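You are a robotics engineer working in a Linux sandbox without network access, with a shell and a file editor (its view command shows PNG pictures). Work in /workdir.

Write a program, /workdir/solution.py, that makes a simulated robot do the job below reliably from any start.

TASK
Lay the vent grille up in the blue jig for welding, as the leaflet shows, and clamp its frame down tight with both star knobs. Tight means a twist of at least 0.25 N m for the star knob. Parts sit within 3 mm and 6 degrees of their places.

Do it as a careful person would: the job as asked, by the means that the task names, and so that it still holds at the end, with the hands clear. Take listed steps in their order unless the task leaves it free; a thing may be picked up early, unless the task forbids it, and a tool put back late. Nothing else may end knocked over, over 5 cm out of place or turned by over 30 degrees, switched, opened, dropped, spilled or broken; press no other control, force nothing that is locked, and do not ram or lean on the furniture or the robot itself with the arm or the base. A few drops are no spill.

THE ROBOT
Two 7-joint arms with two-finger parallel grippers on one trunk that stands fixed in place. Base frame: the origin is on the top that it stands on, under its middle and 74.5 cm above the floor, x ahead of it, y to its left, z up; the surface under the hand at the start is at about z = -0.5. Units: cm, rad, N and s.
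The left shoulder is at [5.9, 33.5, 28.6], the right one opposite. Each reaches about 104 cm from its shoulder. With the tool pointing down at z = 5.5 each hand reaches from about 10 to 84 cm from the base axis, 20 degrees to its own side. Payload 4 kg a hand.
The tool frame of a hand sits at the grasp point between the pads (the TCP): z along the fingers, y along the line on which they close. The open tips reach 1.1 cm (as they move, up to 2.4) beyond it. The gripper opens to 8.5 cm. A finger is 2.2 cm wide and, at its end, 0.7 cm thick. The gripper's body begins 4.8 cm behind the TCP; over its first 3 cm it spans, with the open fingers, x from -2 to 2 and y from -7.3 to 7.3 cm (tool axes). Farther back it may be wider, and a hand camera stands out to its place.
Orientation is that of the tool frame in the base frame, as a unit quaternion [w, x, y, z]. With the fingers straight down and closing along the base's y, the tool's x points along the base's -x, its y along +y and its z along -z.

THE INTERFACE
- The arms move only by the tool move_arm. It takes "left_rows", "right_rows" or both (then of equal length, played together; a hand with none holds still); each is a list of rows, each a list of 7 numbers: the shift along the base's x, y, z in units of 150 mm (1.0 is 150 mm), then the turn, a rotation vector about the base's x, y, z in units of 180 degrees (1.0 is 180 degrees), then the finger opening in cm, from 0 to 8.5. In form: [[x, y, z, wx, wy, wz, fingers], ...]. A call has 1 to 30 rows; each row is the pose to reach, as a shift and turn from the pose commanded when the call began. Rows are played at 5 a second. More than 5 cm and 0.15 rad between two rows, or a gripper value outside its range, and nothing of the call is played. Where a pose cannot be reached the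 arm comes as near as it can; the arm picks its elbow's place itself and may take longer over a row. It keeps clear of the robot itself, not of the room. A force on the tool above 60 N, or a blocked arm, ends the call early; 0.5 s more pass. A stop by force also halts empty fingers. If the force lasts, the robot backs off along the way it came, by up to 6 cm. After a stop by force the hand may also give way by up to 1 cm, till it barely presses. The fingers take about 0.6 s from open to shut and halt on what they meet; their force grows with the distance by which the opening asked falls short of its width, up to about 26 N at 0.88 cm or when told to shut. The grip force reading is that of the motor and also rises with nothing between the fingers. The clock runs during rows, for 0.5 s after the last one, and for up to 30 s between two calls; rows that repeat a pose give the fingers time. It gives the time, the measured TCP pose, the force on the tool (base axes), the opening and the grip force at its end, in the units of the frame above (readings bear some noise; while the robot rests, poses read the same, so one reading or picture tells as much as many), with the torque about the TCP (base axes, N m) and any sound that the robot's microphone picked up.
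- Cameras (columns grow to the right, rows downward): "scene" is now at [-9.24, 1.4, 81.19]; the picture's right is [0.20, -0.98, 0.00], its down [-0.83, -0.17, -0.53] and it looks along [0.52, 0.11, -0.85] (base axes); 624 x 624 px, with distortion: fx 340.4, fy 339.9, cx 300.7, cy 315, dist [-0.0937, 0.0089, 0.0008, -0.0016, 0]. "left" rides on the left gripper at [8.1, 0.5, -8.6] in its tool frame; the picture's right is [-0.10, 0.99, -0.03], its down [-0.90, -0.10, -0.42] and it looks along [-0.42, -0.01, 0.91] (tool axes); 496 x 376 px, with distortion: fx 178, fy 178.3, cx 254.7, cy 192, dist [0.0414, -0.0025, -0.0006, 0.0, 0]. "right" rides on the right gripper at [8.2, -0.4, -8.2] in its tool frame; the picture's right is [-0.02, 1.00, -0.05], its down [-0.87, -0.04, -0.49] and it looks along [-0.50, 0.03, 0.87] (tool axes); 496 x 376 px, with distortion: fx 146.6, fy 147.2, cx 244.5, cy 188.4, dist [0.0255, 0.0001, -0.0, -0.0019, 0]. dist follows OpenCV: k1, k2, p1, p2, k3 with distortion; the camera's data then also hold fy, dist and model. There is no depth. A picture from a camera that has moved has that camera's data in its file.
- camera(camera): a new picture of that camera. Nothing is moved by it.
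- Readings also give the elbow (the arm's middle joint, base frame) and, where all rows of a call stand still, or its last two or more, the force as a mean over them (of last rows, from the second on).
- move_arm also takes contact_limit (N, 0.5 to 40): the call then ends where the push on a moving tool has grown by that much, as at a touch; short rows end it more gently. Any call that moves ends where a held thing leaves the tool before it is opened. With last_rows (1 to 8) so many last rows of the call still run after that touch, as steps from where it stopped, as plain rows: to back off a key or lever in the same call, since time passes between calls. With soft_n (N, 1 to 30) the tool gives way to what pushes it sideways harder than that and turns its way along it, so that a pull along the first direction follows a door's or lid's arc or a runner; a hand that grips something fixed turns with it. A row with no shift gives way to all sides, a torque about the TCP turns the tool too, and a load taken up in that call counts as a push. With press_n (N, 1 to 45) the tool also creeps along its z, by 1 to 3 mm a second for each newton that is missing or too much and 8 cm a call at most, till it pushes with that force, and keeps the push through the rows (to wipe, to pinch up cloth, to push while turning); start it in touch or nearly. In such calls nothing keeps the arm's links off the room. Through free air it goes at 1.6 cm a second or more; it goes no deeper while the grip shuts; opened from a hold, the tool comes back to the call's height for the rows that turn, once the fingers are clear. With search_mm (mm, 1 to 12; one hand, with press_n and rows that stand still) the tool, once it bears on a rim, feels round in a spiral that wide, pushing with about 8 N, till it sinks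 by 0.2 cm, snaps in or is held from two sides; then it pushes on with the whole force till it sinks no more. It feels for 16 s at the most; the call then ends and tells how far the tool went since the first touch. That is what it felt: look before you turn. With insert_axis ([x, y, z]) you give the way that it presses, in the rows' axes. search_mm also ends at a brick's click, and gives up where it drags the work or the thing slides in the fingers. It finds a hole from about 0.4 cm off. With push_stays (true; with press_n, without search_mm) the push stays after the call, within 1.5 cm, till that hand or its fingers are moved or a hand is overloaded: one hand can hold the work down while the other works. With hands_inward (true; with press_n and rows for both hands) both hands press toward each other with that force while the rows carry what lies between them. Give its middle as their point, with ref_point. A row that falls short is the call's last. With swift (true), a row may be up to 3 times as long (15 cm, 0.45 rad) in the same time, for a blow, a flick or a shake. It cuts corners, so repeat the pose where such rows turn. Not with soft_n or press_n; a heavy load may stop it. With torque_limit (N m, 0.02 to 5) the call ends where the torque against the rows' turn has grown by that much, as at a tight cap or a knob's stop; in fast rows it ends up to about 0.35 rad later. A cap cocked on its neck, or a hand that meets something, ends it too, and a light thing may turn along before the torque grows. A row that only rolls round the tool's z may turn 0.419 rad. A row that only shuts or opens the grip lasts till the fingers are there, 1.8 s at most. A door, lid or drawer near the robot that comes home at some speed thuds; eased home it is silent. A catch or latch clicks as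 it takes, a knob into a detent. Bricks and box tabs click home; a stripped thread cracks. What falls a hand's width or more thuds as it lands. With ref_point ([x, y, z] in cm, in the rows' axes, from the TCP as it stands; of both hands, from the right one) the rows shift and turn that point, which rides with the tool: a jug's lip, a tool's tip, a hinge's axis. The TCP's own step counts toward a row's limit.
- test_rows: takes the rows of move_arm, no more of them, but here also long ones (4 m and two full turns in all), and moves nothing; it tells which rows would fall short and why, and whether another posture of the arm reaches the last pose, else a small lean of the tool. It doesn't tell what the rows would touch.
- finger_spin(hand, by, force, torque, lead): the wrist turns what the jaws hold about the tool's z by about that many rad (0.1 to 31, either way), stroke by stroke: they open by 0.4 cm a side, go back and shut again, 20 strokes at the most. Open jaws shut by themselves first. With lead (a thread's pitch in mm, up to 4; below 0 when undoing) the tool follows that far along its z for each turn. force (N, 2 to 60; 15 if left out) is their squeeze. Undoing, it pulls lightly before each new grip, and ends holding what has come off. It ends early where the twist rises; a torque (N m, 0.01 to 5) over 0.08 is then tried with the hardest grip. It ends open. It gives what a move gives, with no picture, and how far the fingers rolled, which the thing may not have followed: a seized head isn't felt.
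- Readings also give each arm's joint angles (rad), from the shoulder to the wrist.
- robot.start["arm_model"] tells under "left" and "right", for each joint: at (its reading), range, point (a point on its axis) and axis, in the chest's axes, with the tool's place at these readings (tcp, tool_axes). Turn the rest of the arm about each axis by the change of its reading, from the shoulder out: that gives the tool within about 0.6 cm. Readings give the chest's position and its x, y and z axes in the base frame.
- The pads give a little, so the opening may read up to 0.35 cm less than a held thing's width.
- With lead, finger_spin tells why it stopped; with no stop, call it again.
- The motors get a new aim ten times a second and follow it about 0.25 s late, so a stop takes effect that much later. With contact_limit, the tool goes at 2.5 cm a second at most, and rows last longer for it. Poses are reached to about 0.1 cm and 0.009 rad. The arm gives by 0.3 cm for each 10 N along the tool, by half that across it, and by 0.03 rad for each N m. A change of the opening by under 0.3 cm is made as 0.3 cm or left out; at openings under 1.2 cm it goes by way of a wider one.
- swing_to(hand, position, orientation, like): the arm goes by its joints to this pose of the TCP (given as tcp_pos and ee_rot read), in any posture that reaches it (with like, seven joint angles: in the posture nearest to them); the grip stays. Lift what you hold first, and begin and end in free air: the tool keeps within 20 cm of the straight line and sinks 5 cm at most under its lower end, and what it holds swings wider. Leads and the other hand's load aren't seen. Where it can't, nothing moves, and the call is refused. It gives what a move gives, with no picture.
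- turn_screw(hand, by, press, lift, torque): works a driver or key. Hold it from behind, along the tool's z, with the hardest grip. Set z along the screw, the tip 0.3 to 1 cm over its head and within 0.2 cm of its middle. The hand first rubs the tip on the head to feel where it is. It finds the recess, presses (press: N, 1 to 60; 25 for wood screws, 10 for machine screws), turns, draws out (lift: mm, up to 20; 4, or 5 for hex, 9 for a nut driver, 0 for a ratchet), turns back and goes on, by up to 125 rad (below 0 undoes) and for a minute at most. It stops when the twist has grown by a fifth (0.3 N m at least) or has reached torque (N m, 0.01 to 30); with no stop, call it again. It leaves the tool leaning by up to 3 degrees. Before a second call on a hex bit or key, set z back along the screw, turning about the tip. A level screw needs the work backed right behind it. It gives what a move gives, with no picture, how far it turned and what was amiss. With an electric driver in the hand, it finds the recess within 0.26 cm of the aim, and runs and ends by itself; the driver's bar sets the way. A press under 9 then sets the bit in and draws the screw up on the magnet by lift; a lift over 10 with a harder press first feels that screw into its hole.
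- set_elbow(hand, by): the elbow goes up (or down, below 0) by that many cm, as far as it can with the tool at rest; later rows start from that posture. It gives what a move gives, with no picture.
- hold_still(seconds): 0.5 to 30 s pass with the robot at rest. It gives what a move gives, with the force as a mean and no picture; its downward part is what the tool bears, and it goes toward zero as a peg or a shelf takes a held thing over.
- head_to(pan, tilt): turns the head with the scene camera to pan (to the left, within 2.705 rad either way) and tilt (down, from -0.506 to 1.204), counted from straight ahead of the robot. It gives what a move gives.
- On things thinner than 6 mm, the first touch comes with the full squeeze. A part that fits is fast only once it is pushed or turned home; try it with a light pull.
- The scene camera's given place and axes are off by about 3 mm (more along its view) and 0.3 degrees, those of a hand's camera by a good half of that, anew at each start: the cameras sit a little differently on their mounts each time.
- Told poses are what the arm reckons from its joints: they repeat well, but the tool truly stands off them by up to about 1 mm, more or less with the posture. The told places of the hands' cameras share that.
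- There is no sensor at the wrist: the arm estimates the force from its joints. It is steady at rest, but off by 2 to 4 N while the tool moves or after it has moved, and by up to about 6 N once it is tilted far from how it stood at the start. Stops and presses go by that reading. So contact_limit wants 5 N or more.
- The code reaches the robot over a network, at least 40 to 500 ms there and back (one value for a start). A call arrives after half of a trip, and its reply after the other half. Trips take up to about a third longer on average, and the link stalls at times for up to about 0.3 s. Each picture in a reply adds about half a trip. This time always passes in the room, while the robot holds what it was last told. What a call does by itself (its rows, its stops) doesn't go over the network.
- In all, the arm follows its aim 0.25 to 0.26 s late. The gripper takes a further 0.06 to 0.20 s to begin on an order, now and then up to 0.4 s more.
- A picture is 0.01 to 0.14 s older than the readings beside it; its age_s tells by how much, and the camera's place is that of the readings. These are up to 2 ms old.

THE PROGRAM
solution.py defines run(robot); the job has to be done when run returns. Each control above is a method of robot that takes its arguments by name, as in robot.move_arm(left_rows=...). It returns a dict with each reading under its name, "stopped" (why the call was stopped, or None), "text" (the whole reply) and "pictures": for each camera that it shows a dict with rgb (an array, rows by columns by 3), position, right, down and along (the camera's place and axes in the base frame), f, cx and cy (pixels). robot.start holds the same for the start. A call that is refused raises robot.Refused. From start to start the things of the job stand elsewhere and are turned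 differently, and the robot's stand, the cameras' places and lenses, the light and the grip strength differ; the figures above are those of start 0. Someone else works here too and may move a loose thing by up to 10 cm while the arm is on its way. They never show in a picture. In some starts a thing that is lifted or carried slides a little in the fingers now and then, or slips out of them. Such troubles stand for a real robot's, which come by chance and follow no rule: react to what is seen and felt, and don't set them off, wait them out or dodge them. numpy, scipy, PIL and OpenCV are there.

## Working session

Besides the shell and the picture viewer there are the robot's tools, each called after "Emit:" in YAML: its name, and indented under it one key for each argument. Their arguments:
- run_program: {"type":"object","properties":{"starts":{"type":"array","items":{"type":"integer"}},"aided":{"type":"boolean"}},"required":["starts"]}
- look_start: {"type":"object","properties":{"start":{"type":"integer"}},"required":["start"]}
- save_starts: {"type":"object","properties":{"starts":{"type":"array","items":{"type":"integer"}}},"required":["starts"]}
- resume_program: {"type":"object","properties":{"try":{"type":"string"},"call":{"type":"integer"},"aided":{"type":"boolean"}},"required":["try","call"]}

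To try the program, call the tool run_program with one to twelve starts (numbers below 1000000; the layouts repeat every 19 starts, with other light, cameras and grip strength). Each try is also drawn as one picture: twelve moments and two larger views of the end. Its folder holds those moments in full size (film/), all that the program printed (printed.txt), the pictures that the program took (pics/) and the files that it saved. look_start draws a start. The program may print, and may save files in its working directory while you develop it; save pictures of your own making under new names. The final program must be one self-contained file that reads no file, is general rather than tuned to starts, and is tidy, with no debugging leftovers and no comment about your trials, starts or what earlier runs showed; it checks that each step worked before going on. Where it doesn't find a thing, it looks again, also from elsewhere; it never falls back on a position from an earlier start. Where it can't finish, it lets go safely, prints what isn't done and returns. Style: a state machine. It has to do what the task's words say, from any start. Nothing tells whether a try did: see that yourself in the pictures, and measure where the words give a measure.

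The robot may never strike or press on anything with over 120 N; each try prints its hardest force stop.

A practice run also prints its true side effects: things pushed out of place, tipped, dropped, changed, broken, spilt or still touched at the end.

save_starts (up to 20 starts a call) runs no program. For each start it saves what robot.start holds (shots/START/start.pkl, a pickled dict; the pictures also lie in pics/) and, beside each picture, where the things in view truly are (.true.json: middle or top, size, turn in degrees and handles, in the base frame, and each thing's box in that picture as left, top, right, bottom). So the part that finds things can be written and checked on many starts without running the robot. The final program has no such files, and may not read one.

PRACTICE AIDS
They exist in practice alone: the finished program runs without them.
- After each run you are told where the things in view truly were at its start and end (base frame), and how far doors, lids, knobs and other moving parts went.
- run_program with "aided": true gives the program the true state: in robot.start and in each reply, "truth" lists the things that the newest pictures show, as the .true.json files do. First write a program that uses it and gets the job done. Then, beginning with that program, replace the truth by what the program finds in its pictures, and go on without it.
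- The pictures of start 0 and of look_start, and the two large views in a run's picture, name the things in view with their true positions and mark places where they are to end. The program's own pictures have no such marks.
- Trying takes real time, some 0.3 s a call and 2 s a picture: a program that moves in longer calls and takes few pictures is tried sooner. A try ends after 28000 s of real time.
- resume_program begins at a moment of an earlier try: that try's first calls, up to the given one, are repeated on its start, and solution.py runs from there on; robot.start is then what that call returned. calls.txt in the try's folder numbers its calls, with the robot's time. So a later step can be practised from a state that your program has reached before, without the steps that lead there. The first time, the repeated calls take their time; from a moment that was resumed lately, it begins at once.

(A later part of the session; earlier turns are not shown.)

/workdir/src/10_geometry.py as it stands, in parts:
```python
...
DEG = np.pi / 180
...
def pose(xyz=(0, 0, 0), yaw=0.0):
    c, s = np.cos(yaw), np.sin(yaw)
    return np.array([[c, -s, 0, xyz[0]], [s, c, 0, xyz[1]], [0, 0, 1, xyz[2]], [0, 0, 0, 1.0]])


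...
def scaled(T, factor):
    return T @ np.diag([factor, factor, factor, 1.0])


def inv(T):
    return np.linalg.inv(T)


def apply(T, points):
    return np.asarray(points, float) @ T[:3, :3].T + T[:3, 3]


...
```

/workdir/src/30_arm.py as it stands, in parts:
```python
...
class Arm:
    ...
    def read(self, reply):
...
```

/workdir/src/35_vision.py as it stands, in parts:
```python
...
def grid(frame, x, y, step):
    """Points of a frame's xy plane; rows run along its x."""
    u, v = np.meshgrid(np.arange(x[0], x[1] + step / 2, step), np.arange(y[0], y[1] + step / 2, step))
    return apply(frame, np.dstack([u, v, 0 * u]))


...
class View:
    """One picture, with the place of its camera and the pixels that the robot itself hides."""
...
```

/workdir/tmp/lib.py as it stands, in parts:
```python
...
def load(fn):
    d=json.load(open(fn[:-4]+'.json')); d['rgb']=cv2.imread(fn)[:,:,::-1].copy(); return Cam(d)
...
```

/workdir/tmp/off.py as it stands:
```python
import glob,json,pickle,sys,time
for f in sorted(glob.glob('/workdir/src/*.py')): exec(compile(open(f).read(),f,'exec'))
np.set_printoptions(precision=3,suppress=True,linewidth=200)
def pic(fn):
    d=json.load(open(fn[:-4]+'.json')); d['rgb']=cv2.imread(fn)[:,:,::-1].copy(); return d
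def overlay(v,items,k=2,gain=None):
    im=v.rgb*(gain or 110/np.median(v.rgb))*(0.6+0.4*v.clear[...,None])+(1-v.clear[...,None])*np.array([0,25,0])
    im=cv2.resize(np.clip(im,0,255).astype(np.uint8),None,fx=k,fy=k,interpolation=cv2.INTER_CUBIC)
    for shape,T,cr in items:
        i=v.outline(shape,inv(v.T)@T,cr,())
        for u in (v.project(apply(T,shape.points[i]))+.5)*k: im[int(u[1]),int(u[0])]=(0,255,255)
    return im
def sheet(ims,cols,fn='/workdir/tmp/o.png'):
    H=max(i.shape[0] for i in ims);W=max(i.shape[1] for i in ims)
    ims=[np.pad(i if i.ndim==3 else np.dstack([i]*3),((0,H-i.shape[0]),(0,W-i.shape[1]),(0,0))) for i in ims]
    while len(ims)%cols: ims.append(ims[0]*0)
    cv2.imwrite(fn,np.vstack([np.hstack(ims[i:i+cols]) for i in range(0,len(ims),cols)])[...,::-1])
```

Emit:
run_program:
  starts: [0,4,9,12,14,16]
  aided: true

```text
start 0: the program ran to its end; ended at 577 s after 207 calls; force stops 0; side effects: none; picture: runs/009_start0/film.png
truly, at the start (base frame, cm): long frame tube middle [42.3, 30.5, 0.4], turned 8.0 degrees; short frame tube middle [62.2, 44.2, 0.4], turned 92.0 degrees; long notched bar middle [36.2, -32.6, 1.5], turned -168.0 degrees; clamp bar middle [41.0, 48.9, -0.1], turned -25.0 degrees; long frame tube middle [21.1, 51.8, 0.4], turned 180.0 degrees; short frame tube middle [19.8, 44.2, 0.4], turned -7.0 degrees; long notched bar middle [36.9, -35.9, 1.5], turned -168.0 degrees; clamp bar middle [18.2, 31.7, -0.1], turned -171.0 degrees; short notched bar middle [34.1, -22.7, 1.5], turned -169.0 degrees; short notched bar middle [34.8, -26.0, 1.5], turned -168.0 degrees; short notched bar middle [35.5, -29.3, 1.5], turned -168.0 degrees; gilt ring middle [55.0, -15.7, 0.4], turned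 133.0 degrees; gilt ring middle [55.2, -4.0, 0.4], turned 134.0 degrees; gilt ring middle [39.0, 42.0, 0.4], turned 78.0 degrees; gilt ring middle [47.4, 51.6, 0.4], turned -124.0 degrees; star knob middle [57.2, -33.1, 0.6], turned 179.0 degrees
truly, at the end (base frame, cm): long frame tube middle [45.5, 17.4, 1.6], turned 71.0 degrees; short frame tube middle [62.2, 44.2, 0.4], turned 92.0 degrees; long notched bar middle [37.1, -21.0, 1.6], turned -177.0 degrees; clamp bar middle [38.3, 8.9, 1.5], turned -101.0 degrees; long frame tube middle [21.1, 51.8, 0.4], turned 180.0 degrees; short frame tube middle [19.8, 44.2, 0.4], turned -7.0 degrees; long notched bar middle [32.6, -25.0, 1.5], turned -122.0 degrees; clamp bar middle [18.2, 31.7, -0.1], turned -171.0 degrees; short notched bar middle [31.9, -7.8, 1.3], turned -174.0 degrees; short notched bar middle [36.0, -16.7, 0.5], turned 163.0 degrees; short notched bar middle [33.3, -8.8, 0.6], turned -178.0 degrees; gilt ring middle [55.0, -15.7, 0.4], turned 133.0 degrees; gilt ring middle [55.2, -4.0, 0.4], turned 134.0 degrees; gilt ring middle [38.1, 19.1, 1.8], turned 84.0 degrees; gilt ring middle [52.3, 18.0, 0.4], turned -123.0 degrees; star knob middle [41.8, -10.4, 2.1], turned 151.0 degrees
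spot True [37.385  5.041  0.4  ] 0.9352801817097125 ([(np.float64(25.95), 0), (36.0, 0), (36.0, 31), (np.float64(32.95), 31)], np.float64(-20.55), np.float64(22.05))
CAL left [37.1715, 4.488, 0.3503, 0.1541, 0.9374] [ 0.141 -0.063  0.093] [0.976 1.017 1.008] 31
CAL right [37.2194, 4.5138, 0.2396, 0.1486, 0.9379] [-0.148 -0.192  0.131] [1.002 1.03  0.968] 35
jig [37.195  4.501  0.295] 0.9376065678694396 -0.6426971562900201 true [-0.5, 1.3] 0.9381443298969072 [ 0.195  0.172 -0.206] ([(np.float64(26.2), 0), (36.0, 0), (36.0, 31), (np.float64(33.2), 31)], np.float64(-21.8), np.float64(20.8)) 76.79319882392883
DROP 16 {'name': 'short notched bar', 'centre': [33.3, -8.8, 0.6], 'size': [17.3, 0.5, 1.9], 'yaw': -176.0, 'tilt': 90, 'foot_top_z': [0.4, 0.9]} [34.344 -5.396  0.857] -174
DROP 19 {'name': 'short notched bar', 'centre': [36.0, -16.7, 0.5], 'size': [17.3, 0.5, 1.9], 'yaw': 163.0, 'tilt': 93, 'foot_top_z': [-0.5, 1.6]} [ 36.078 -12.847   0.857] 155
DROP 22 {'name': 'short notched bar', 'centre': [31.9, -7.8, 1.3], 'size': [17.3, 0.5, 1.9], 'yaw': -174.0, 'tilt': 90, 'foot_top_z': [0.8, 1.8]} [32.02  -6.98   0.857] -168
DROP 25 {'name': 'long notched bar', 'centre': [31.4, -24.4, 2.2], 'size': [23.3, 0.5, 1.9], 'yaw': -120.0, 'tilt': 12, 'foot_top_z': [0.7, 3.7]} [ 32.103 -23.098   0.857] -116
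DROP 28 {'name': 'long notched bar', 'centre': [37.1, -21.0, 1.6], 'size': [23.3, 0.5, 1.9], 'yaw': -177.0, 'tilt': 92, 'foot_top_z': [0.9, 2.4]} [ 33.936 -17.676   0.857] -180
DROP 31 {'name': 'star knob', 'centre': [41.8, -10.4, 2.1], 'size': [3.7, 3.4, 2.3], 'yaw': 151.0, 'tilt': 90, 'foot_top_z': [-0.4, 4.6]} [41.917 -8.464  0.857] -161
DROP 34 {'name': 'gilt ring', 'centre': [38.2, 18.6, 1.8], 'size': [5.3, 5.3, 1.9], 'yaw': 91.0, 'tilt': 10, 'foot_top_z': [0.3, 3.2]} [41.631 17.291  0.857] 125
DROP 37 {'name': 'gilt ring', 'centre': [52.3, 18.0, 0.4], 'size': [5.3, 5.3, 1.9], 'yaw': -123.0, 'tilt': 0, 'foot_top_z': [-0.5, 1.3]} [49.09  14.67   0.857] -126
DROP 40 {'name': 'clamp bar', 'centre': [38.1, 9.0, 1.5], 'size': [6.6, 2.2, 0.9], 'yaw': -95.0, 'tilt': 90, 'foot_top_z': [0.4, 2.6]} [35.744  4.498  0.857] -65
DROP 43 {'name': 'long frame tube', 'centre': [45.5, 17.4, 1.6], 'size': [27.3, 1.9, 1.9], 'yaw': 71.0, 'tilt': 136, 'foot_top_z': [0.3, 2.9]} [41.693 16.602  0.857] 62
no plan short frame tube
417.41789054870605

start 4: the program ran to its end; ended at 565 s after 199 calls; force stops 0; side effects: none; picture: runs/009_start4/film.png
truly, at the start (base frame, cm): long frame tube middle [22.5, 46.6, 0.8], turned 7.0 degrees; short frame tube middle [18.2, 60.3, 0.8], turned 24.0 degrees; long notched bar middle [36.3, -14.9, 2.1], turned -170.0 degrees; clamp bar middle [49.8, 25.4, 0.2], turned 96.0 degrees; long frame tube middle [13.7, 51.9, 0.8], turned -165.0 degrees; short frame tube middle [12.8, 72.2, 0.8], turned -12.0 degrees; long notched bar middle [36.9, -18.7, 2.1], turned -170.0 degrees; clamp bar middle [54.3, 55.9, 0.2], turned 116.0 degrees; short notched bar middle [34.3, -3.5, 2.1], turned 10.0 degrees; short notched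 bar middle [35.0, -7.3, 2.1], turned 10.0 degrees; short notched bar middle [35.6, -11.1, 2.1], turned 10.0 degrees; gilt ring middle [37.4, -25.1, 0.8], turned -28.0 degrees; gilt ring middle [57.6, -7.9, 0.8], turned -142.0 degrees; gilt ring middle [49.3, 15.3, 0.8], turned -71.0 degrees; gilt ring middle [44.2, 66.0, 0.8], turned 6.0 degrees; star knob middle [49.5, 4.2, 1.0], turned -40.0 degrees
truly, at the end (base frame, cm): long frame tube middle [38.3, 23.0, 2.7], turned 44.0 degrees; short frame tube middle [18.4, 60.5, 0.8], turned 35.0 degrees; long notched bar middle [31.1, -13.6, 1.8], turned -170.0 degrees; clamp bar middle [49.9, 25.5, 0.2], turned 98.0 degrees; long frame tube middle [13.7, 51.9, 0.8], turned -165.0 degrees; short frame tube middle [12.8, 72.2, 0.8], turned -12.0 degrees; long notched bar middle [33.4, 7.0, 1.7], turned 150.0 degrees; clamp bar middle [54.3, 55.9, 0.2], turned 116.0 degrees; short notched bar middle [33.2, 21.2, 1.7], turned 28.0 degrees; short notched bar middle [36.2, -6.3, 2.1], turned 10.0 degrees; short notched bar middle [31.0, 7.5, 1.0], turned 10.0 degrees; gilt ring middle [37.4, -25.1, 0.8], turned -28.0 degrees; gilt ring middle [57.6, -7.9, 0.8], turned -142.0 degrees; gilt ring middle [46.7, 20.0, 1.5], turned -53.0 degrees; gilt ring middle [30.2, 43.3, 2.9], turned -20.0 degrees; star knob middle [49.5, 4.2, 1.0], turned -40.0 degrees
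spot True [29.99  22.638  0.4  ] 1.0879545959414303 ([(np.float64(23.95), 0), (36.0, 0), (36.0, 31), (np.float64(30.95), 31)], np.float64(-19.05), np.float64(23.55))
CAL left [30.7771, 22.1171, 0.843, 0.1766, 1.0738] [ 0.103 -0.164 -0.033] [1.057 1.006 0.935] 41
CAL right [30.8848, 22.0348, 0.7267, 0.1728, 1.0695] [ 0.051  0.008 -0.028] [1.093 0.986 0.919] 33
jig [30.831 22.076  0.785] 1.0716439192529972 -0.2868086968919631 true [-0.3, 1.8] 1.0652920962199313 [ 0.156 -0.084  0.511] ([(np.float64(24.2), 0), (36.0, 0), (36.0, 31), (np.float64(31.2), 31)], np.float64(-21.3), np.float64(21.3)) 85.08174395561218
DROP 16 {'name': 'short notched bar', 'centre': [31.0, 7.5, 1.0], 'size': [19.7, 0.5, 2.1], 'yaw': 10.0, 'tilt': 90, 'foot_top_z': [0.8, 1.3]} [31.673  7.538  1.213] 15
DROP 19 {'name': 'short notched bar', 'centre': [34.3, -3.5, 2.1], 'size': [19.7, 0.5, 2.1], 'yaw': 10.0, 'tilt': 0, 'foot_top_z': [1.0, 3.1]} [35.884 -0.487  1.213] -10
DROP 22 {'name': 'short notched bar', 'centre': [33.2, 21.2, 1.7], 'size': [19.7, 0.5, 2.1], 'yaw': 29.0, 'tilt': 89, 'foot_top_z': [0.8, 2.6]} [33.352 23.231  1.213] 39
DROP 25 {'name': 'long notched bar', 'centre': [33.4, 7.0, 1.7], 'size': [26.6, 0.5, 2.1], 'yaw': 150.0, 'tilt': 101, 'foot_top_z': [0.6, 2.9]} [35.601 10.194  1.213] 144
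DROP 28 {'name': 'long notched bar', 'centre': [31.1, -13.6, 1.8], 'size': [26.6, 0.5, 2.1], 'yaw': -170.0, 'tilt': 53, 'foot_top_z': [1.0, 2.7]} [ 31.501 -12.188   1.213] -157
DROP 31 {'name': 'gilt ring', 'centre': [46.7, 20.0, 1.5], 'size': [6.0, 6.0, 2.1], 'yaw': -53.0, 'tilt': 15, 'foot_top_z': [-0.6, 3.6]} [44.723 20.153  1.213] -47
DROP 34 {'name': 'gilt ring', 'centre': [30.2, 43.4, 2.9], 'size': [6.0, 6.0, 2.1], 'yaw': -20.0, 'tilt': 22, 'foot_top_z': [0.3, 5.5]} [31.479 38.805  1.213] -30
no plan clamp bar
DROP 37 {'name': 'long frame tube', 'centre': [38.3, 23.0, 2.7], 'size': [31.0, 2.1, 2.1], 'yaw': 44.0, 'tilt': 176, 'foot_top_z': [0.7, 4.6]} [35.446 25.997  1.213] 30
DROP 40 {'name': 'short frame tube', 'centre': [18.4, 60.5, 0.8], 'size': [19.8, 2.1, 2.1], 'yaw': 35.0, 'tilt': 90, 'foot_top_z': [-0.3, 1.8]} [20.093 56.492  1.213] 49
399.6206088066101

start 9: the program ran to its end; ended at 584 s after 212 calls; force stops 0; side effects: none; picture: runs/009_start9/film.png
truly, at the start (base frame, cm): long frame tube middle [19.9, 43.9, 0.1], turned -170.0 degrees; short frame tube middle [31.8, 52.1, 0.1], turned -17.0 degrees; long notched bar middle [25.5, -20.7, 1.3], turned 172.0 degrees; clamp bar middle [46.3, 25.6, -0.5], turned 79.0 degrees; long frame tube middle [21.3, 64.9, 0.1], turned 170.0 degrees; short frame tube middle [13.5, 59.2, 0.1], turned -173.0 degrees; long notched bar middle [25.0, -24.5, 1.3], turned -8.0 degrees; clamp bar middle [34.2, 72.6, -0.5], turned -173.0 degrees; short notched bar middle [27.1, -9.4, 1.3], turned 172.0 degrees; short notched bar middle [26.5, -13.2, 1.3], turned 172.0 degrees; short notched bar middle [26.1, -15.0, 1.3], turned 172.0 degrees; gilt ring middle [49.2, 68.6, 0.1],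 turned 31.0 degrees; gilt ring middle [44.8, 59.2, 0.1], turned -47.0 degrees; gilt ring middle [45.1, 5.4, 0.1], turned -79.0 degrees; gilt ring middle [41.3, -8.0, 0.1], turned 9.0 degrees; star knob middle [52.8, -12.9, 0.3], turned 164.0 degrees
truly, at the end (base frame, cm): long frame tube middle [12.8, 47.6, 0.1], turned -170.0 degrees; short frame tube middle [33.9, 58.6, 0.1], turned -19.0 degrees; long notched bar middle [30.9, 1.7, 2.5], turned -129.0 degrees; clamp bar middle [23.3, 9.5, 0.6], turned 59.0 degrees; long frame tube middle [21.3, 64.9, 0.1], turned 170.0 degrees; short frame tube middle [13.5, 59.2, 0.1], turned -173.0 degrees; long notched bar middle [33.5, -10.1, 1.3], turned -31.0 degrees; clamp bar middle [34.2, 72.6, -0.5], turned -173.0 degrees; short notched bar middle [32.8, -2.9, 0.6], turned -158.0 degrees; short notched bar middle [26.5, -13.2, 1.3], turned 172.0 degrees; short notched bar middle [26.1, -15.0, 1.3], turned 172.0 degrees; gilt ring middle [49.2, 68.6, 0.1], turned 31.0 degrees; gilt ring middle [44.8, 59.3, 0.1], turned -48.0 degrees; gilt ring middle [27.7, 15.4, 1.1], turned -40.0 degrees; gilt ring middle [48.9, -0.6, 2.0], turned -152.0 degrees; star knob middle [34.0, 19.8, 1.6], turned -146.0 degrees
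spot True [28.735 19.159  0.4  ] 1.0594886028515904 ([(np.float64(22.45), 0), (36.0, 0), (36.0, 31), (np.float64(29.45), 31)], np.float64(-18.3), np.float64(24.3))
CAL left [28.4631, 18.8779, 0.1818, -0.0238, 1.0573] [-0.014 -0.128  0.46 ] [1.038 1.059 0.903] 34
CAL right [28.4558, 18.9879, 0.0199, -0.02, 1.0565] [ 0.122 -0.103  0.241] [1.075 0.98  0.942] 35
jig [28.459 18.933  0.101] 1.0568805892301552 -0.9560371617725072 true [-1.0, 1.1] 1.0584192439862543 [-0.054  0.311  0.073] ([(np.float64(22.45), 0), (36.0, 0), (36.0, 31), (np.float64(29.45), 31)], np.float64(-18.3), np.float64(24.3)) 80.09317779541016
DROP 16 {'name': 'short notched bar', 'centre': [34.2, -5.1, 1.0], 'size': [19.6, 0.5, 2.1], 'yaw': 172.0, 'tilt': 91, 'foot_top_z': [0.1, 2.0]} [33.107 -3.342  0.544] 152
DROP 19 {'name': 'long notched bar', 'centre': [33.5, -10.2, 1.3], 'size': [26.4, 0.5, 2.1], 'yaw': -33.0, 'tilt': 94, 'foot_top_z': [-1.0, 3.6]} [ 32.309 -11.058   0.544] -35
DROP 22 {'name': 'long notched bar', 'centre': [30.9, 1.7, 2.5], 'size': [26.4, 0.5, 2.1], 'yaw': -129.0, 'tilt': 57, 'foot_top_z': [0.0, 5.0]} [29.868  6.208  0.544] -143
DROP 25 {'name': 'star knob', 'centre': [33.1, 19.9, 1.6], 'size': [4.2, 3.8, 2.6], 'yaw': -139.0, 'tilt': 56, 'foot_top_z': [-1.4, 4.7]} [29.311 22.344  0.544] -144
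DROP 28 {'name': 'star knob', 'centre': [34.0, 19.8, 1.6], 'size': [4.2, 3.8, 2.6], 'yaw': -146.0, 'tilt': 56, 'foot_top_z': [-1.4, 4.7]} [29.291 21.421  0.544] 92
DROP 31 {'name': 'gilt ring', 'centre': [27.7, 13.7, 1.6], 'size': [6.0, 6.0, 2.1], 'yaw': -50.0, 'tilt': 10, 'foot_top_z': [0.1, 3.2]} [26.206 15.925  0.544] -55
natural the right arm was stopped on its way: stopped (right hand): the held thing left the tool; the commanded pose is now the measured one
DROP 34 {'name': 'gilt ring', 'centre': [48.9, -0.6, 2.0], 'size': [6.0, 6.0, 2.1], 'yaw': -152.0, 'tilt': 90, 'foot_top_z': [-1.1, 5.1]} [40.155 -0.739  0.544] 16
DROP 37 {'name': 'clamp bar', 'centre': [23.3, 9.5, 0.6], 'size': [7.4, 2.5, 1.1], 'yaw': 59.0, 'tilt': 0, 'foot_top_z': [0.1, 1.1]} [20.788  7.67   0.544] 56
missed
missed
416.6300599575043

start 12: the program crashed; ended at 301 s after 114 calls; force stops 0; side effects: none; picture: runs/009_start12/film.png
truly, at the start (base frame, cm): long frame tube middle [49.3, 27.4, 0.1], turned -37.0 degrees; short frame tube middle [39.5, 46.6, 0.1], turned -36.0 degrees; long notched bar middle [17.0, -23.3, 1.3], turned 138.0 degrees; clamp bar middle [55.1, 8.8, -0.4], turned 167.0 degrees; long frame tube middle [44.9, 36.5, 0.1], turned -34.0 degrees; short frame tube middle [50.9, 46.9, 0.1], turned -47.0 degrees; long notched bar middle [14.6, -25.9, 1.3], turned 138.0 degrees; clamp bar middle [64.4, 48.4, -0.4], turned -123.0 degrees; short notched bar middle [24.1, -15.3, 1.3], turned 138.0 degrees; short notched bar middle [21.7, -18.0, 1.3], turned 138.0 degrees; short notched bar middle [19.3, -20.6, 1.3], turned 138.0 degrees; gilt ring middle [33.8, -26.3, 0.1], turned 169.0 degrees; gilt ring middle [79.5, 30.5, 0.1], turned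 -130.0 degrees; gilt ring middle [47.1, -6.5, 0.1], turned -3.0 degrees; gilt ring middle [73.5, 21.2, 0.1], turned 32.0 degrees; star knob middle [1.7, -25.3, 0.4], turned -30.0 degrees
truly, at the end (base frame, cm): long frame tube middle [49.3, 27.4, 0.1], turned -37.0 degrees; short frame tube middle [39.5, 46.6, 0.1], turned -36.0 degrees; long notched bar middle [17.0, -23.3, 1.3], turned 138.0 degrees; clamp bar middle [55.1, 8.8, -0.4], turned 167.0 degrees; long frame tube middle [44.9, 36.5, 0.1], turned -34.0 degrees; short frame tube middle [50.9, 46.9, 0.1], turned -47.0 degrees; long notched bar middle [14.6, -25.9, 1.3], turned 138.0 degrees; clamp bar middle [64.4, 48.4, -0.4], turned -123.0 degrees; short notched bar middle [27.8, -0.7, 1.2], turned 91.0 degrees; short notched bar middle [30.6, 8.4, 0.8], turned 101.0 degrees; short notched bar middle [29.5, -11.5, 0.4], turned 170.0 degrees; gilt ring middle [33.8, -26.3, 0.1], turned 169.0 degrees; gilt ring middle [79.5, 30.5, 0.1], turned -130.0 degrees; gilt ring middle [47.1, -6.5, 0.1], turned -3.0 degrees; gilt ring middle [73.5, 21.2, 0.1], turned 32.0 degrees; star knob middle [1.7, -25.3, 0.4], turned -30.0 degrees
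spot True [33.268  8.258  0.4  ] 0.9845980904982148 ([(np.float64(25.45), 0), (36.0, 0), (36.0, 31), (np.float64(32.45), 31)], np.float64(-19.05), np.float64(23.55))
CAL left [33.0983, 8.2004, 0.3849, -0.5647, 0.9887] [-0.026 -0.047 -0.527] [0.992 0.977 1.03 ] 35
CAL right [33.0766, 8.1639, 0.0852, -0.5632, 0.9877] [-0.038  0.056 -0.222] [0.999 0.974 1.024] 37
jig [33.087  8.182  0.235] 0.9882179391156699 -0.7531377233912989 true [-0.9, 1.1] 0.986254295532646 [-0.17   0.212 -0.512] ([(np.float64(25.45), 0), (36.0, 0), (36.0, 31), (np.float64(32.45), 31)], np.float64(-18.8), np.float64(23.8)) 83.56548404693604
DROP 16 {'name': 'short notched bar', 'centre': [29.5, -11.5, 0.4], 'size': [18.3, 0.5, 2.0], 'yaw': 169.0, 'tilt': 90, 'foot_top_z': [0.1, 0.8]} [29.65  -9.514  0.747] -169
DROP 19 {'name': 'short notched bar', 'centre': [30.5, 8.4, 0.9], 'size': [18.3, 0.5, 2.0], 'yaw': 100.0, 'tilt': 57, 'foot_top_z': [0.1, 1.6]} [32.804 11.615  0.747] 83
DROP 22 {'name': 'short notched bar', 'centre': [27.8, -0.7, 1.2], 'size': [18.3, 0.5, 2.0], 'yaw': 91.0, 'tilt': 90, 'foot_top_z': [1.0, 1.5]} [29.15  -0.835  0.747] 85
Traceback (most recent call last):
  File "solution.py", line 827, in run
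    st.bring(a, hov); a.grip(op)
    ~~~~~~~~^^^^^^^^
  File "solution.py", line 680, in bring
    self.room.go(arm, T)
    ~~~~~~~~~~~~^^^^^^^^
  File "solution.py", line 634, in go
    stopped = arm.swing(q, T if end is goal and k == pieces else arm.linkage.forward(q)[0])
  File "solution.py", line 377, in swing
    self.read(self.robot.swing_to(hand=self.side, position=T[:3, 3].tolist(), orientation=[w, x, y, z],
              ~~~~~~~~~~~~~~~~~~~^^^^^^^^^^^^^^^^^^^^^^^^^^^^^^^^^^^^^^^^^^^^^^^^^^^^^^^^^^^^^^^^^^^^^^
Refused: it found no way there; nothing moved

start 14: the program ran to its end; ended at 683 s after 246 calls; force stops 0; side effects: none; picture: runs/009_start14/film.png
truly, at the start (base frame, cm): long frame tube middle [47.4, 38.3, 1.0], turned -17.0 degrees; short frame tube middle [40.2, 50.0, 1.0], turned -16.0 degrees; long notched bar middle [16.6, -20.4, 2.3], turned 152.0 degrees; clamp bar middle [75.6, 41.0, 0.4], turned -33.0 degrees; long frame tube middle [47.0, 42.8, 1.0], turned -15.0 degrees; short frame tube middle [44.0, 60.9, 1.0], turned -43.0 degrees; long notched bar middle [14.8, -23.8, 2.3], turned 152.0 degrees; clamp bar middle [56.1, 48.7, 0.4], turned -57.0 degrees; short notched bar middle [22.0, -10.1, 2.3], turned 152.0 degrees; short notched bar middle [20.2, -13.6, 2.3], turned 152.0 degrees; short notched bar middle [18.4, -17.0, 2.3], turned 152.0 degrees; gilt ring middle [37.2, -34.5, 1.0], turned 152.0 degrees; gilt ring middle [62.3, 52.1, 1.0], turned 110.0 degrees; gilt ring middle [60.0, 9.5, 1.0], turned 180.0 degrees; gilt ring middle [54.3, -25.7, 1.0], turned 153.0 degrees; star knob middle [59.2, 25.2, 1.2], turned -136.0 degrees
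truly, at the end (base frame, cm): long frame tube middle [33.4, 15.3, 3.1], turned 0.0 degrees; short frame tube middle [36.2, 38.8, 1.0], turned -14.0 degrees; long notched bar middle [46.0, 19.6, 2.3], turned -171.0 degrees; clamp bar middle [45.7, 23.0, 1.5], turned -2.0 degrees; long frame tube middle [47.0, 42.8, 1.0], turned -15.0 degrees; short frame tube middle [44.0, 60.9, 1.0], turned -43.0 degrees; long notched bar middle [40.1, 10.7, 2.2], turned 100.0 degrees; clamp bar middle [56.1, 48.7, 0.4], turned -57.0 degrees; short notched bar middle [30.0, 7.9, 1.2], turned 145.0 degrees; short notched bar middle [23.1, -8.1, 1.0], turned 152.0 degrees; short notched bar middle [24.9, 1.6, 1.7], turned 127.0 degrees; gilt ring middle [37.2, -34.5, 1.0], turned 152.0 degrees; gilt ring middle [62.3, 52.1, 1.0], turned 110.0 degrees; gilt ring middle [45.8, 11.7, 3.5], turned -148.0 degrees; gilt ring middle [48.4, -24.7, 1.0], turned 12.0 degrees; star knob middle [45.9, 9.8, 2.3], turned -23.0 degrees
spot True [39.916 13.661  0.4  ] 1.0907481505355687 ([(np.float64(28.7), 0), (36.0, 0), (36.0, 31), (np.float64(35.7), 31)], np.float64(-20.55), np.float64(22.05))
CAL left [38.8438, 13.2594, 0.8465, -0.2567, 1.0805] [0.057 0.028 0.157] [0.981 1.027 0.992] 38
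CAL right [38.7394, 13.2267, 1.0586, -0.2537, 1.0783] [-0.001 -0.074 -0.002] [0.921 1.048 1.027] 34
jig [38.792 13.243  0.953] 1.079391471656125 -0.12684571945160317 true [-0.1, 2.1] 1.0756013745704467 [ 0.077  0.344 -0.332] ([(np.float64(29.95), 0), (36.0, 0), (36.0, 31), (np.float64(36.95), 31)], np.float64(-20.05), np.float64(22.55)) 83.24081873893738
DROP 16 {'name': 'short notched bar', 'centre': [24.9, 1.6, 1.7], 'size': [19.9, 0.5, 2.2], 'yaw': 127.0, 'tilt': 61, 'foot_top_z': [1.0, 2.5]} [26.117  3.192  1.373] 121
DROP 19 {'name': 'short notched bar', 'centre': [24.9, 1.6, 1.7], 'size': [19.9, 0.5, 2.2], 'yaw': 127.0, 'tilt': 61, 'foot_top_z': [1.0, 2.5]} [27.817 -3.796  1.373] 168
DROP 22 {'name': 'short notched bar', 'centre': [30.0, 8.1, 1.2], 'size': [19.9, 0.5, 2.2], 'yaw': 143.0, 'tilt': 90, 'foot_top_z': [1.0, 1.5]} [29.27   7.41   1.373] 142
DROP 25 {'name': 'long notched bar', 'centre': [40.4, 10.8, 2.2], 'size': [26.8, 0.5, 2.2], 'yaw': 100.0, 'tilt': 83, 'foot_top_z': [1.0, 3.4]} [39.634 11.579  1.373] 101
DROP 28 {'name': 'long notched bar', 'centre': [46.2, 18.1, 3.1], 'size': [26.8, 0.5, 2.2], 'yaw': -169.0, 'tilt': 4, 'foot_top_z': [1.9, 4.2]} [48.216 21.31   1.373] -167
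DROP 31 {'name': 'star knob', 'centre': [46.0, 10.2, 2.3], 'size': [4.3, 3.9, 2.7], 'yaw': -20.0, 'tilt': 0, 'foot_top_z': [1.0, 3.7]} [44.967 17.185  1.373] -93
DROP 34 {'name': 'gilt ring', 'centre': [45.7, 12.7, 3.5], 'size': [6.1, 6.1, 2.2], 'yaw': -155.0, 'tilt': 32, 'foot_top_z': [0.5, 6.5]} [42.26  14.82   1.373] -146
DROP 37 {'name': 'gilt ring', 'centre': [48.4, -24.7, 1.0], 'size': [6.1, 6.1, 2.2], 'yaw': 12.0, 'tilt': 180, 'foot_top_z': [-0.1, 2.1]} [ 43.165 -12.1     1.373] 124
DROP 40 {'name': 'clamp bar', 'centre': [45.7, 23.0, 1.5], 'size': [7.5, 2.6, 1.1], 'yaw': -2.0, 'tilt': 0, 'foot_top_z': [1.0, 2.1]} [43.122 19.466  1.373] -35
DROP 43 {'name': 'long frame tube', 'centre': [33.4, 15.3, 3.1], 'size': [31.3, 2.2, 2.2], 'yaw': 0.0, 'tilt': 42, 'foot_top_z': [0.3, 5.8]} [34.644 15.373  1.373] -15
DROP 46 {'name': 'short frame tube', 'centre': [36.2, 38.8, 1.0], 'size': [20.0, 2.2, 2.2], 'yaw': -14.0, 'tilt': 180, 'foot_top_z': [-0.1, 2.1]} [36.26  40.831  1.373] -4
500.6757233142853

start 16: the program ran to its end; ended at 571 s after 217 calls; force stops 0; side effects: none; picture: runs/009_start16/film.png
truly, at the start (base frame, cm): long frame tube middle [37.8, 16.9, 0.4], turned 13.0 degrees; short frame tube middle [27.4, 27.3, 0.4], turned 8.0 degrees; long notched bar middle [51.3, -44.1, 1.6], turned -175.0 degrees; clamp bar middle [8.7, 20.5, -0.1], turned -45.0 degrees; long frame tube middle [32.9, 21.4, 0.4], turned 14.0 degrees; short frame tube middle [44.3, 43.6, 0.4], turned -178.0 degrees; long notched bar middle [51.7, -49.4, 1.6], turned -175.0 degrees; clamp bar middle [32.1, 36.2, -0.1], turned -39.0 degrees; short notched bar middle [49.2, -31.6, 1.6], turned -173.0 degrees; short notched bar middle [50.6, -36.8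, 1.6], turned -175.0 degrees; short notched bar middle [50.9, -40.5, 1.6], turned -175.0 degrees; gilt ring middle [69.1, -27.1, 0.4], turned 75.0 degrees; gilt ring middle [41.5, 31.6, 0.4], turned -165.0 degrees; gilt ring middle [55.3, -19.3, 0.4], turned 92.0 degrees; gilt ring middle [52.4, -0.6, 0.4], turned -110.0 degrees; star knob middle [54.2, -8.0, 0.6], turned -178.0 degrees
truly, at the end (base frame, cm): 
spot True [35.597 -7.814  0.4  ] 1.029870359665121 ([(np.float64(25.95), 0), (36.0, 0), (36.0, 31), (np.float64(32.95), 31)], np.float64(-22.05), np.float64(20.55))
CAL left [35.562, -8.1298, 0.4874, 0.1838, 1.0165] [ 0.204 -0.132  0.313] [0.983 1.031 0.987] 28
CAL right [35.5757, -8.1484, 0.4429, 0.1817, 1.0183] [0.011 0.254 0.332] [1.055 1.045 0.898] 40
jig [35.569 -8.139  0.465] 1.0173829549936002 -0.5522198375656121 true [-0.6, 1.4] 1.0171821305841924 [ 0.144 -0.003  0.276] ([(np.float64(25.7), 0), (36.0, 0), (36.0, 31), (np.float64(32.7), 31)], np.float64(-22.3), np.float64(20.3)) 79.5728349685669
DROP 16 {'name': 'short notched bar', 'centre': [29.0, -18.1, 1.4], 'size': [18.8, 0.5, 2.0], 'yaw': -165.0, 'tilt': 0, 'foot_top_z': [0.4, 2.4]} [ 28.761 -17.698   0.948] -164
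DROP 19 {'name': 'short notched bar', 'centre': [31.5, -15.4, 0.6], 'size': [18.8, 0.5, 2.0], 'yaw': -176.0, 'tilt': 90, 'foot_top_z': [0.4, 0.9]} [ 31.617 -15.945   0.948] -153
DROP 22 {'name': 'short notched bar', 'centre': [39.8, -20.8, 1.1], 'size': [18.8, 0.5, 2.0], 'yaw': -137.0, 'tilt': 118, 'foot_top_z': [0.4, 1.8]} [ 37.575 -17.347   0.948] -132
DROP 25 {'name': 'long notched bar', 'centre': [37.3, -15.1, 2.1], 'size': [25.3, 0.5, 2.0], 'yaw': -128.0, 'tilt': 3, 'foot_top_z': [0.6, 3.7]} [ 36.19  -12.75    0.948] -129
DROP 28 {'name': 'long notched bar', 'centre': [54.4, -44.5, 1.7], 'size': [25.3, 0.5, 2.0], 'yaw': -162.0, 'tilt': 90, 'foot_top_z': [1.4, 1.9]} [ 52.978 -41.343   0.948] -155
DROP 31 {'name': 'star knob', 'centre': [45.1, -7.7, 2.2], 'size': [4.1, 3.7, 2.5], 'yaw': 111.0, 'tilt': 158, 'foot_top_z': [0.1, 4.4]} [45.86  -5.73   0.948] -125
DROP 34 {'name': 'gilt ring', 'centre': [37.9, -14.4, 4.2], 'size': [5.8, 5.8, 2.0], 'yaw': 41.0, 'tilt': 3, 'foot_top_z': [3.0, 5.4]} [ 35.824 -13.076   0.948] 40
DROP 37 {'name': 'gilt ring', 'centre': [43.3, -3.5, 2.9], 'size': [5.8, 5.8, 2.0], 'yaw': -153.0, 'tilt': 36, 'foot_top_z': [-0.3, 6.0]} [40.302 -3.727  0.948] -145
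DROP 40 {'name': 'clamp bar', 'centre': [27.0, 9.0, 0.9], 'size': [7.1, 2.4, 1.0], 'yaw': -18.0, 'tilt': 0, 'foot_top_z': [0.4, 1.4]} [27.683  5.781  0.948] -45
DROP 43 {'name': 'long frame tube', 'centre': [39.3, 8.4, 3.0], 'size': [29.6, 2.0, 2.0], 'yaw': -13.0, 'tilt': 22, 'foot_top_z': [-0.7, 6.6]} [38.819  5.546  0.948] -19
DROP 46 None [32.108  4.926  0.948] -8
424.3334572315216
```

```bash
cd /workdir; ls runs/009_start0 | head -8; cat >> tmp/off.py <<'EOF'
def lv(run,n):
    d=pickle.load(open(glob.glob(f'/workdir/runs/{run}/**/v{n:03d}.pkl',recursive=True)[0],'rb'))
    d['p']['rgb']=cv2.imdecode(d['p']['rgb'],1); v=View(d['p'],d['mount'],d['white']); v.clear=np.float32(cv2.imdecode(d['clear'],0)); v.d=d; v.truth=d['truth']; return v
def plain(v,k=1): return overlay(v,[],k)
EOF
cd tmp; python3 -c "
from off import *
sheet([plain(lv(f'009_start{s}',n),.62) for s in (0,4,9,12,14,16) for n in (13,16,17,18,22,23)],6)"
```

```text
calls.txt
film
film.png
pics
printed.txt
solution.py
v000.pkl
v001.pkl
```

View /workdir/tmp/o.png

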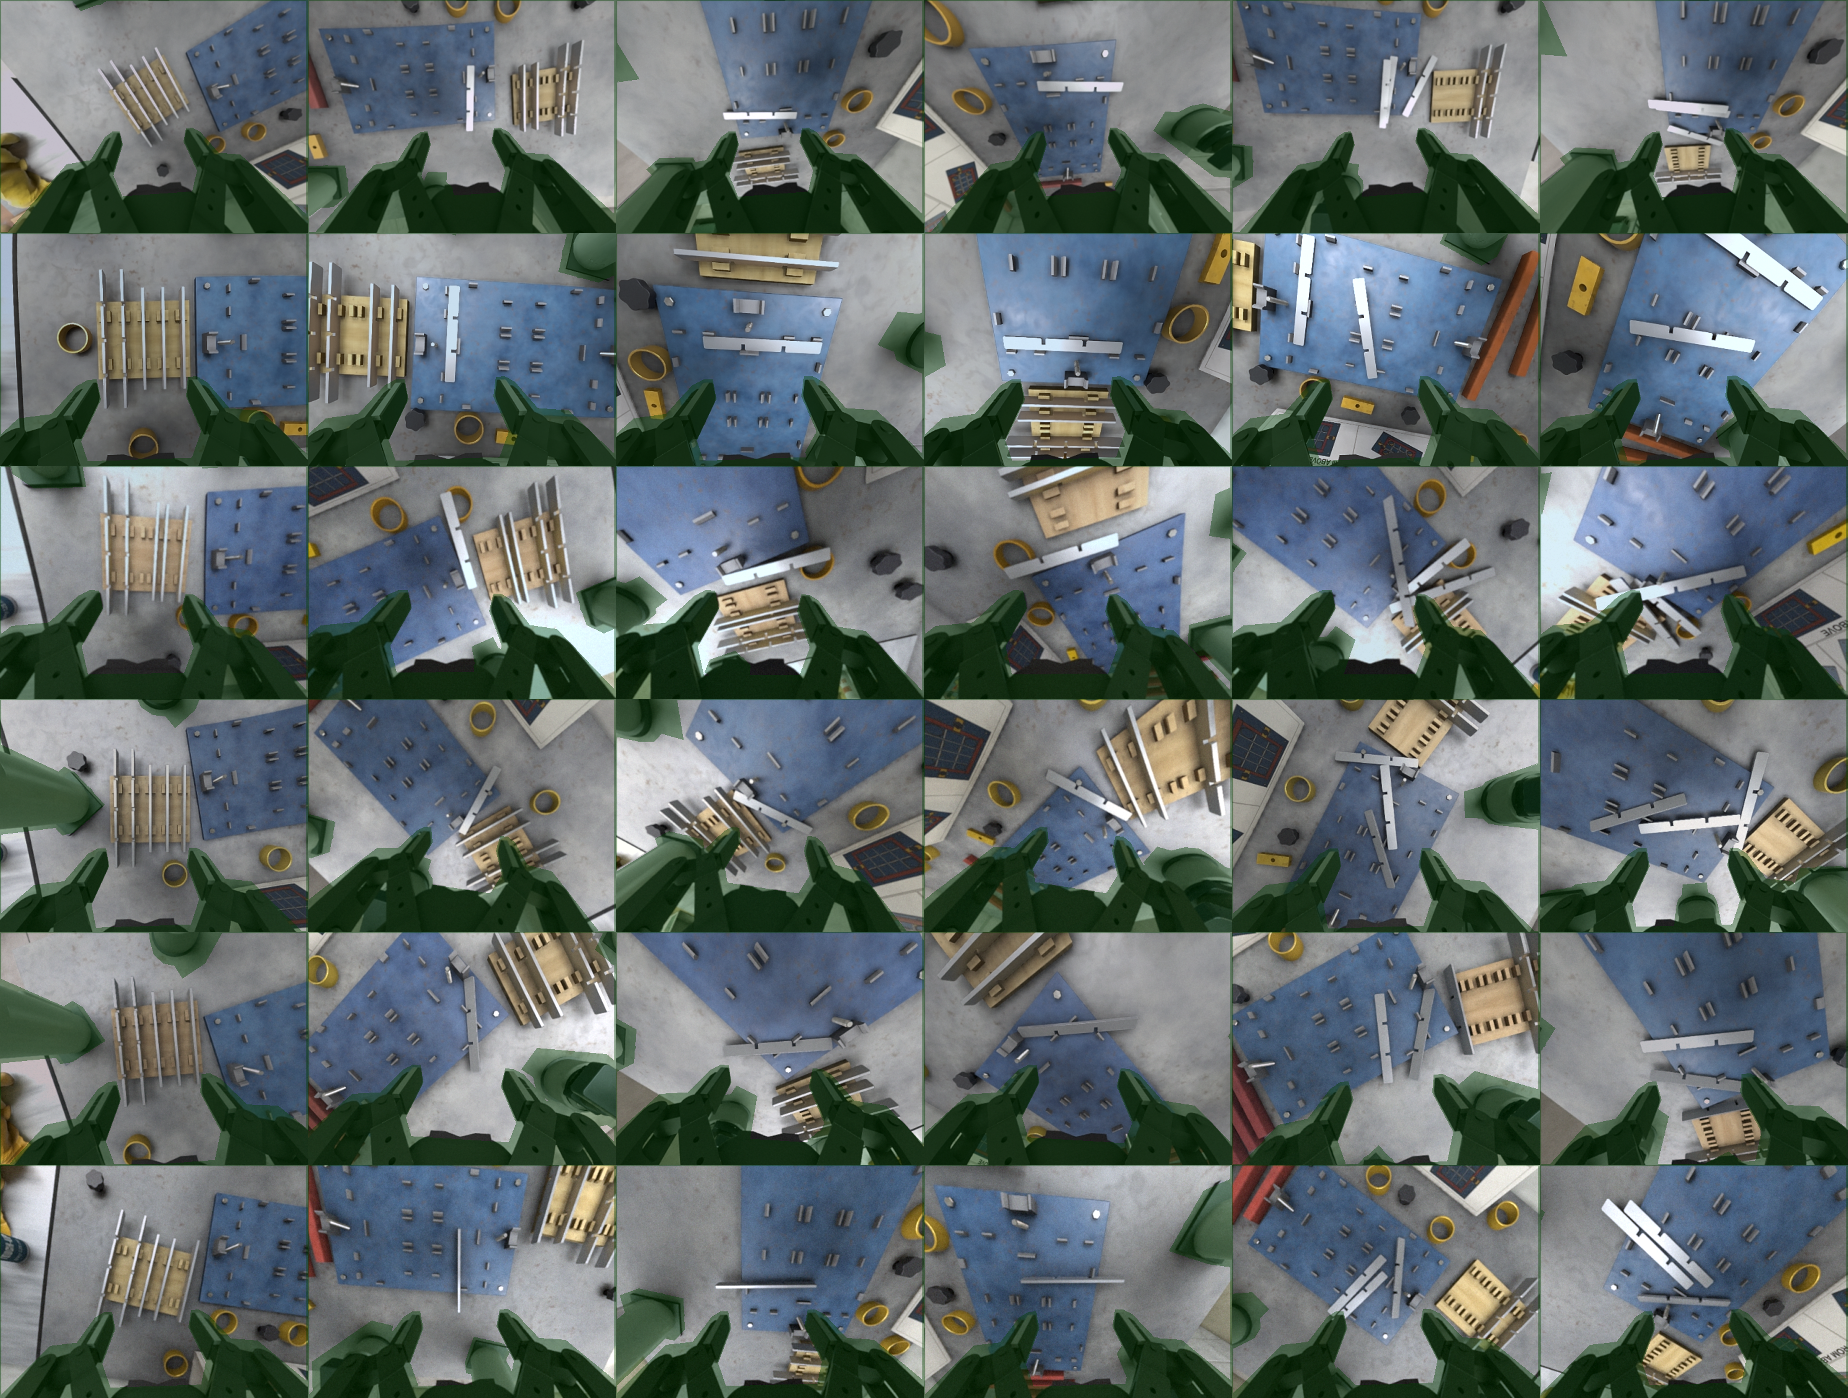

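```bash
cd /workdir/tmp; cat > t.py <<'EOF'
from off import *
ims=[]
for s,n in ((4,13),(16,22),(14,22),(9,13)):
    v=lv(f'009_start{s}',n); S=v.d['scale']; t=[t for t in lv(f'009_start{s}',12).truth if 'notched' in t['name']]
    c=np.array(t[0]['centre']); F=pose((c[0],c[1],v.d['jig'][2,3]+0.2*S),t[0]['yaw']*DEG)
    d=apply(inv(F),t[2]['centre'])[1]; F=F@pose((0,np.sign(d)*3.6*S,0))
    print(s,[apply(inv(scaled(F,S)),x['centre'])[:2] for x in t])
    g=grid(scaled(F,S),(-11,11),(-11,11),.05); im=np.clip(v.read(v.rgb,g)[0]*110/np.median(v.rgb),0,255).astype(np.uint8)
    im[::20,::4]=(0,255,255); im[::4,::20]=(0,255,255); im[220]=im[:,220]=(255,0,0); ims.append(im)
sheet(ims,4)
EOF
python3 t.py
```

```text
4 [array([0. , 3.6]), array([0.064, 7.189]), array([-0.009, -7.2  ]), array([-0.037, -3.595]), array([ 0.028, -0.006])]
16 [array([0. , 3.6]), array([0.062, 8.824]), array([ 0.985, -8.82 ]), array([ 0.06 , -3.608]), array([0.083, 0.041])]
14 [array([0. , 3.6]), array([-0.006,  7.164]), array([ 0.063, -7.174]), array([ 0.013, -3.528]), array([0.006, 0.036])]
9 [array([0. , 3.6]), array([-0.032,  7.226]), array([-0.011, -7.198]), array([ 0.051, -3.559]), array([ 0.188, -1.82 ])]
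```

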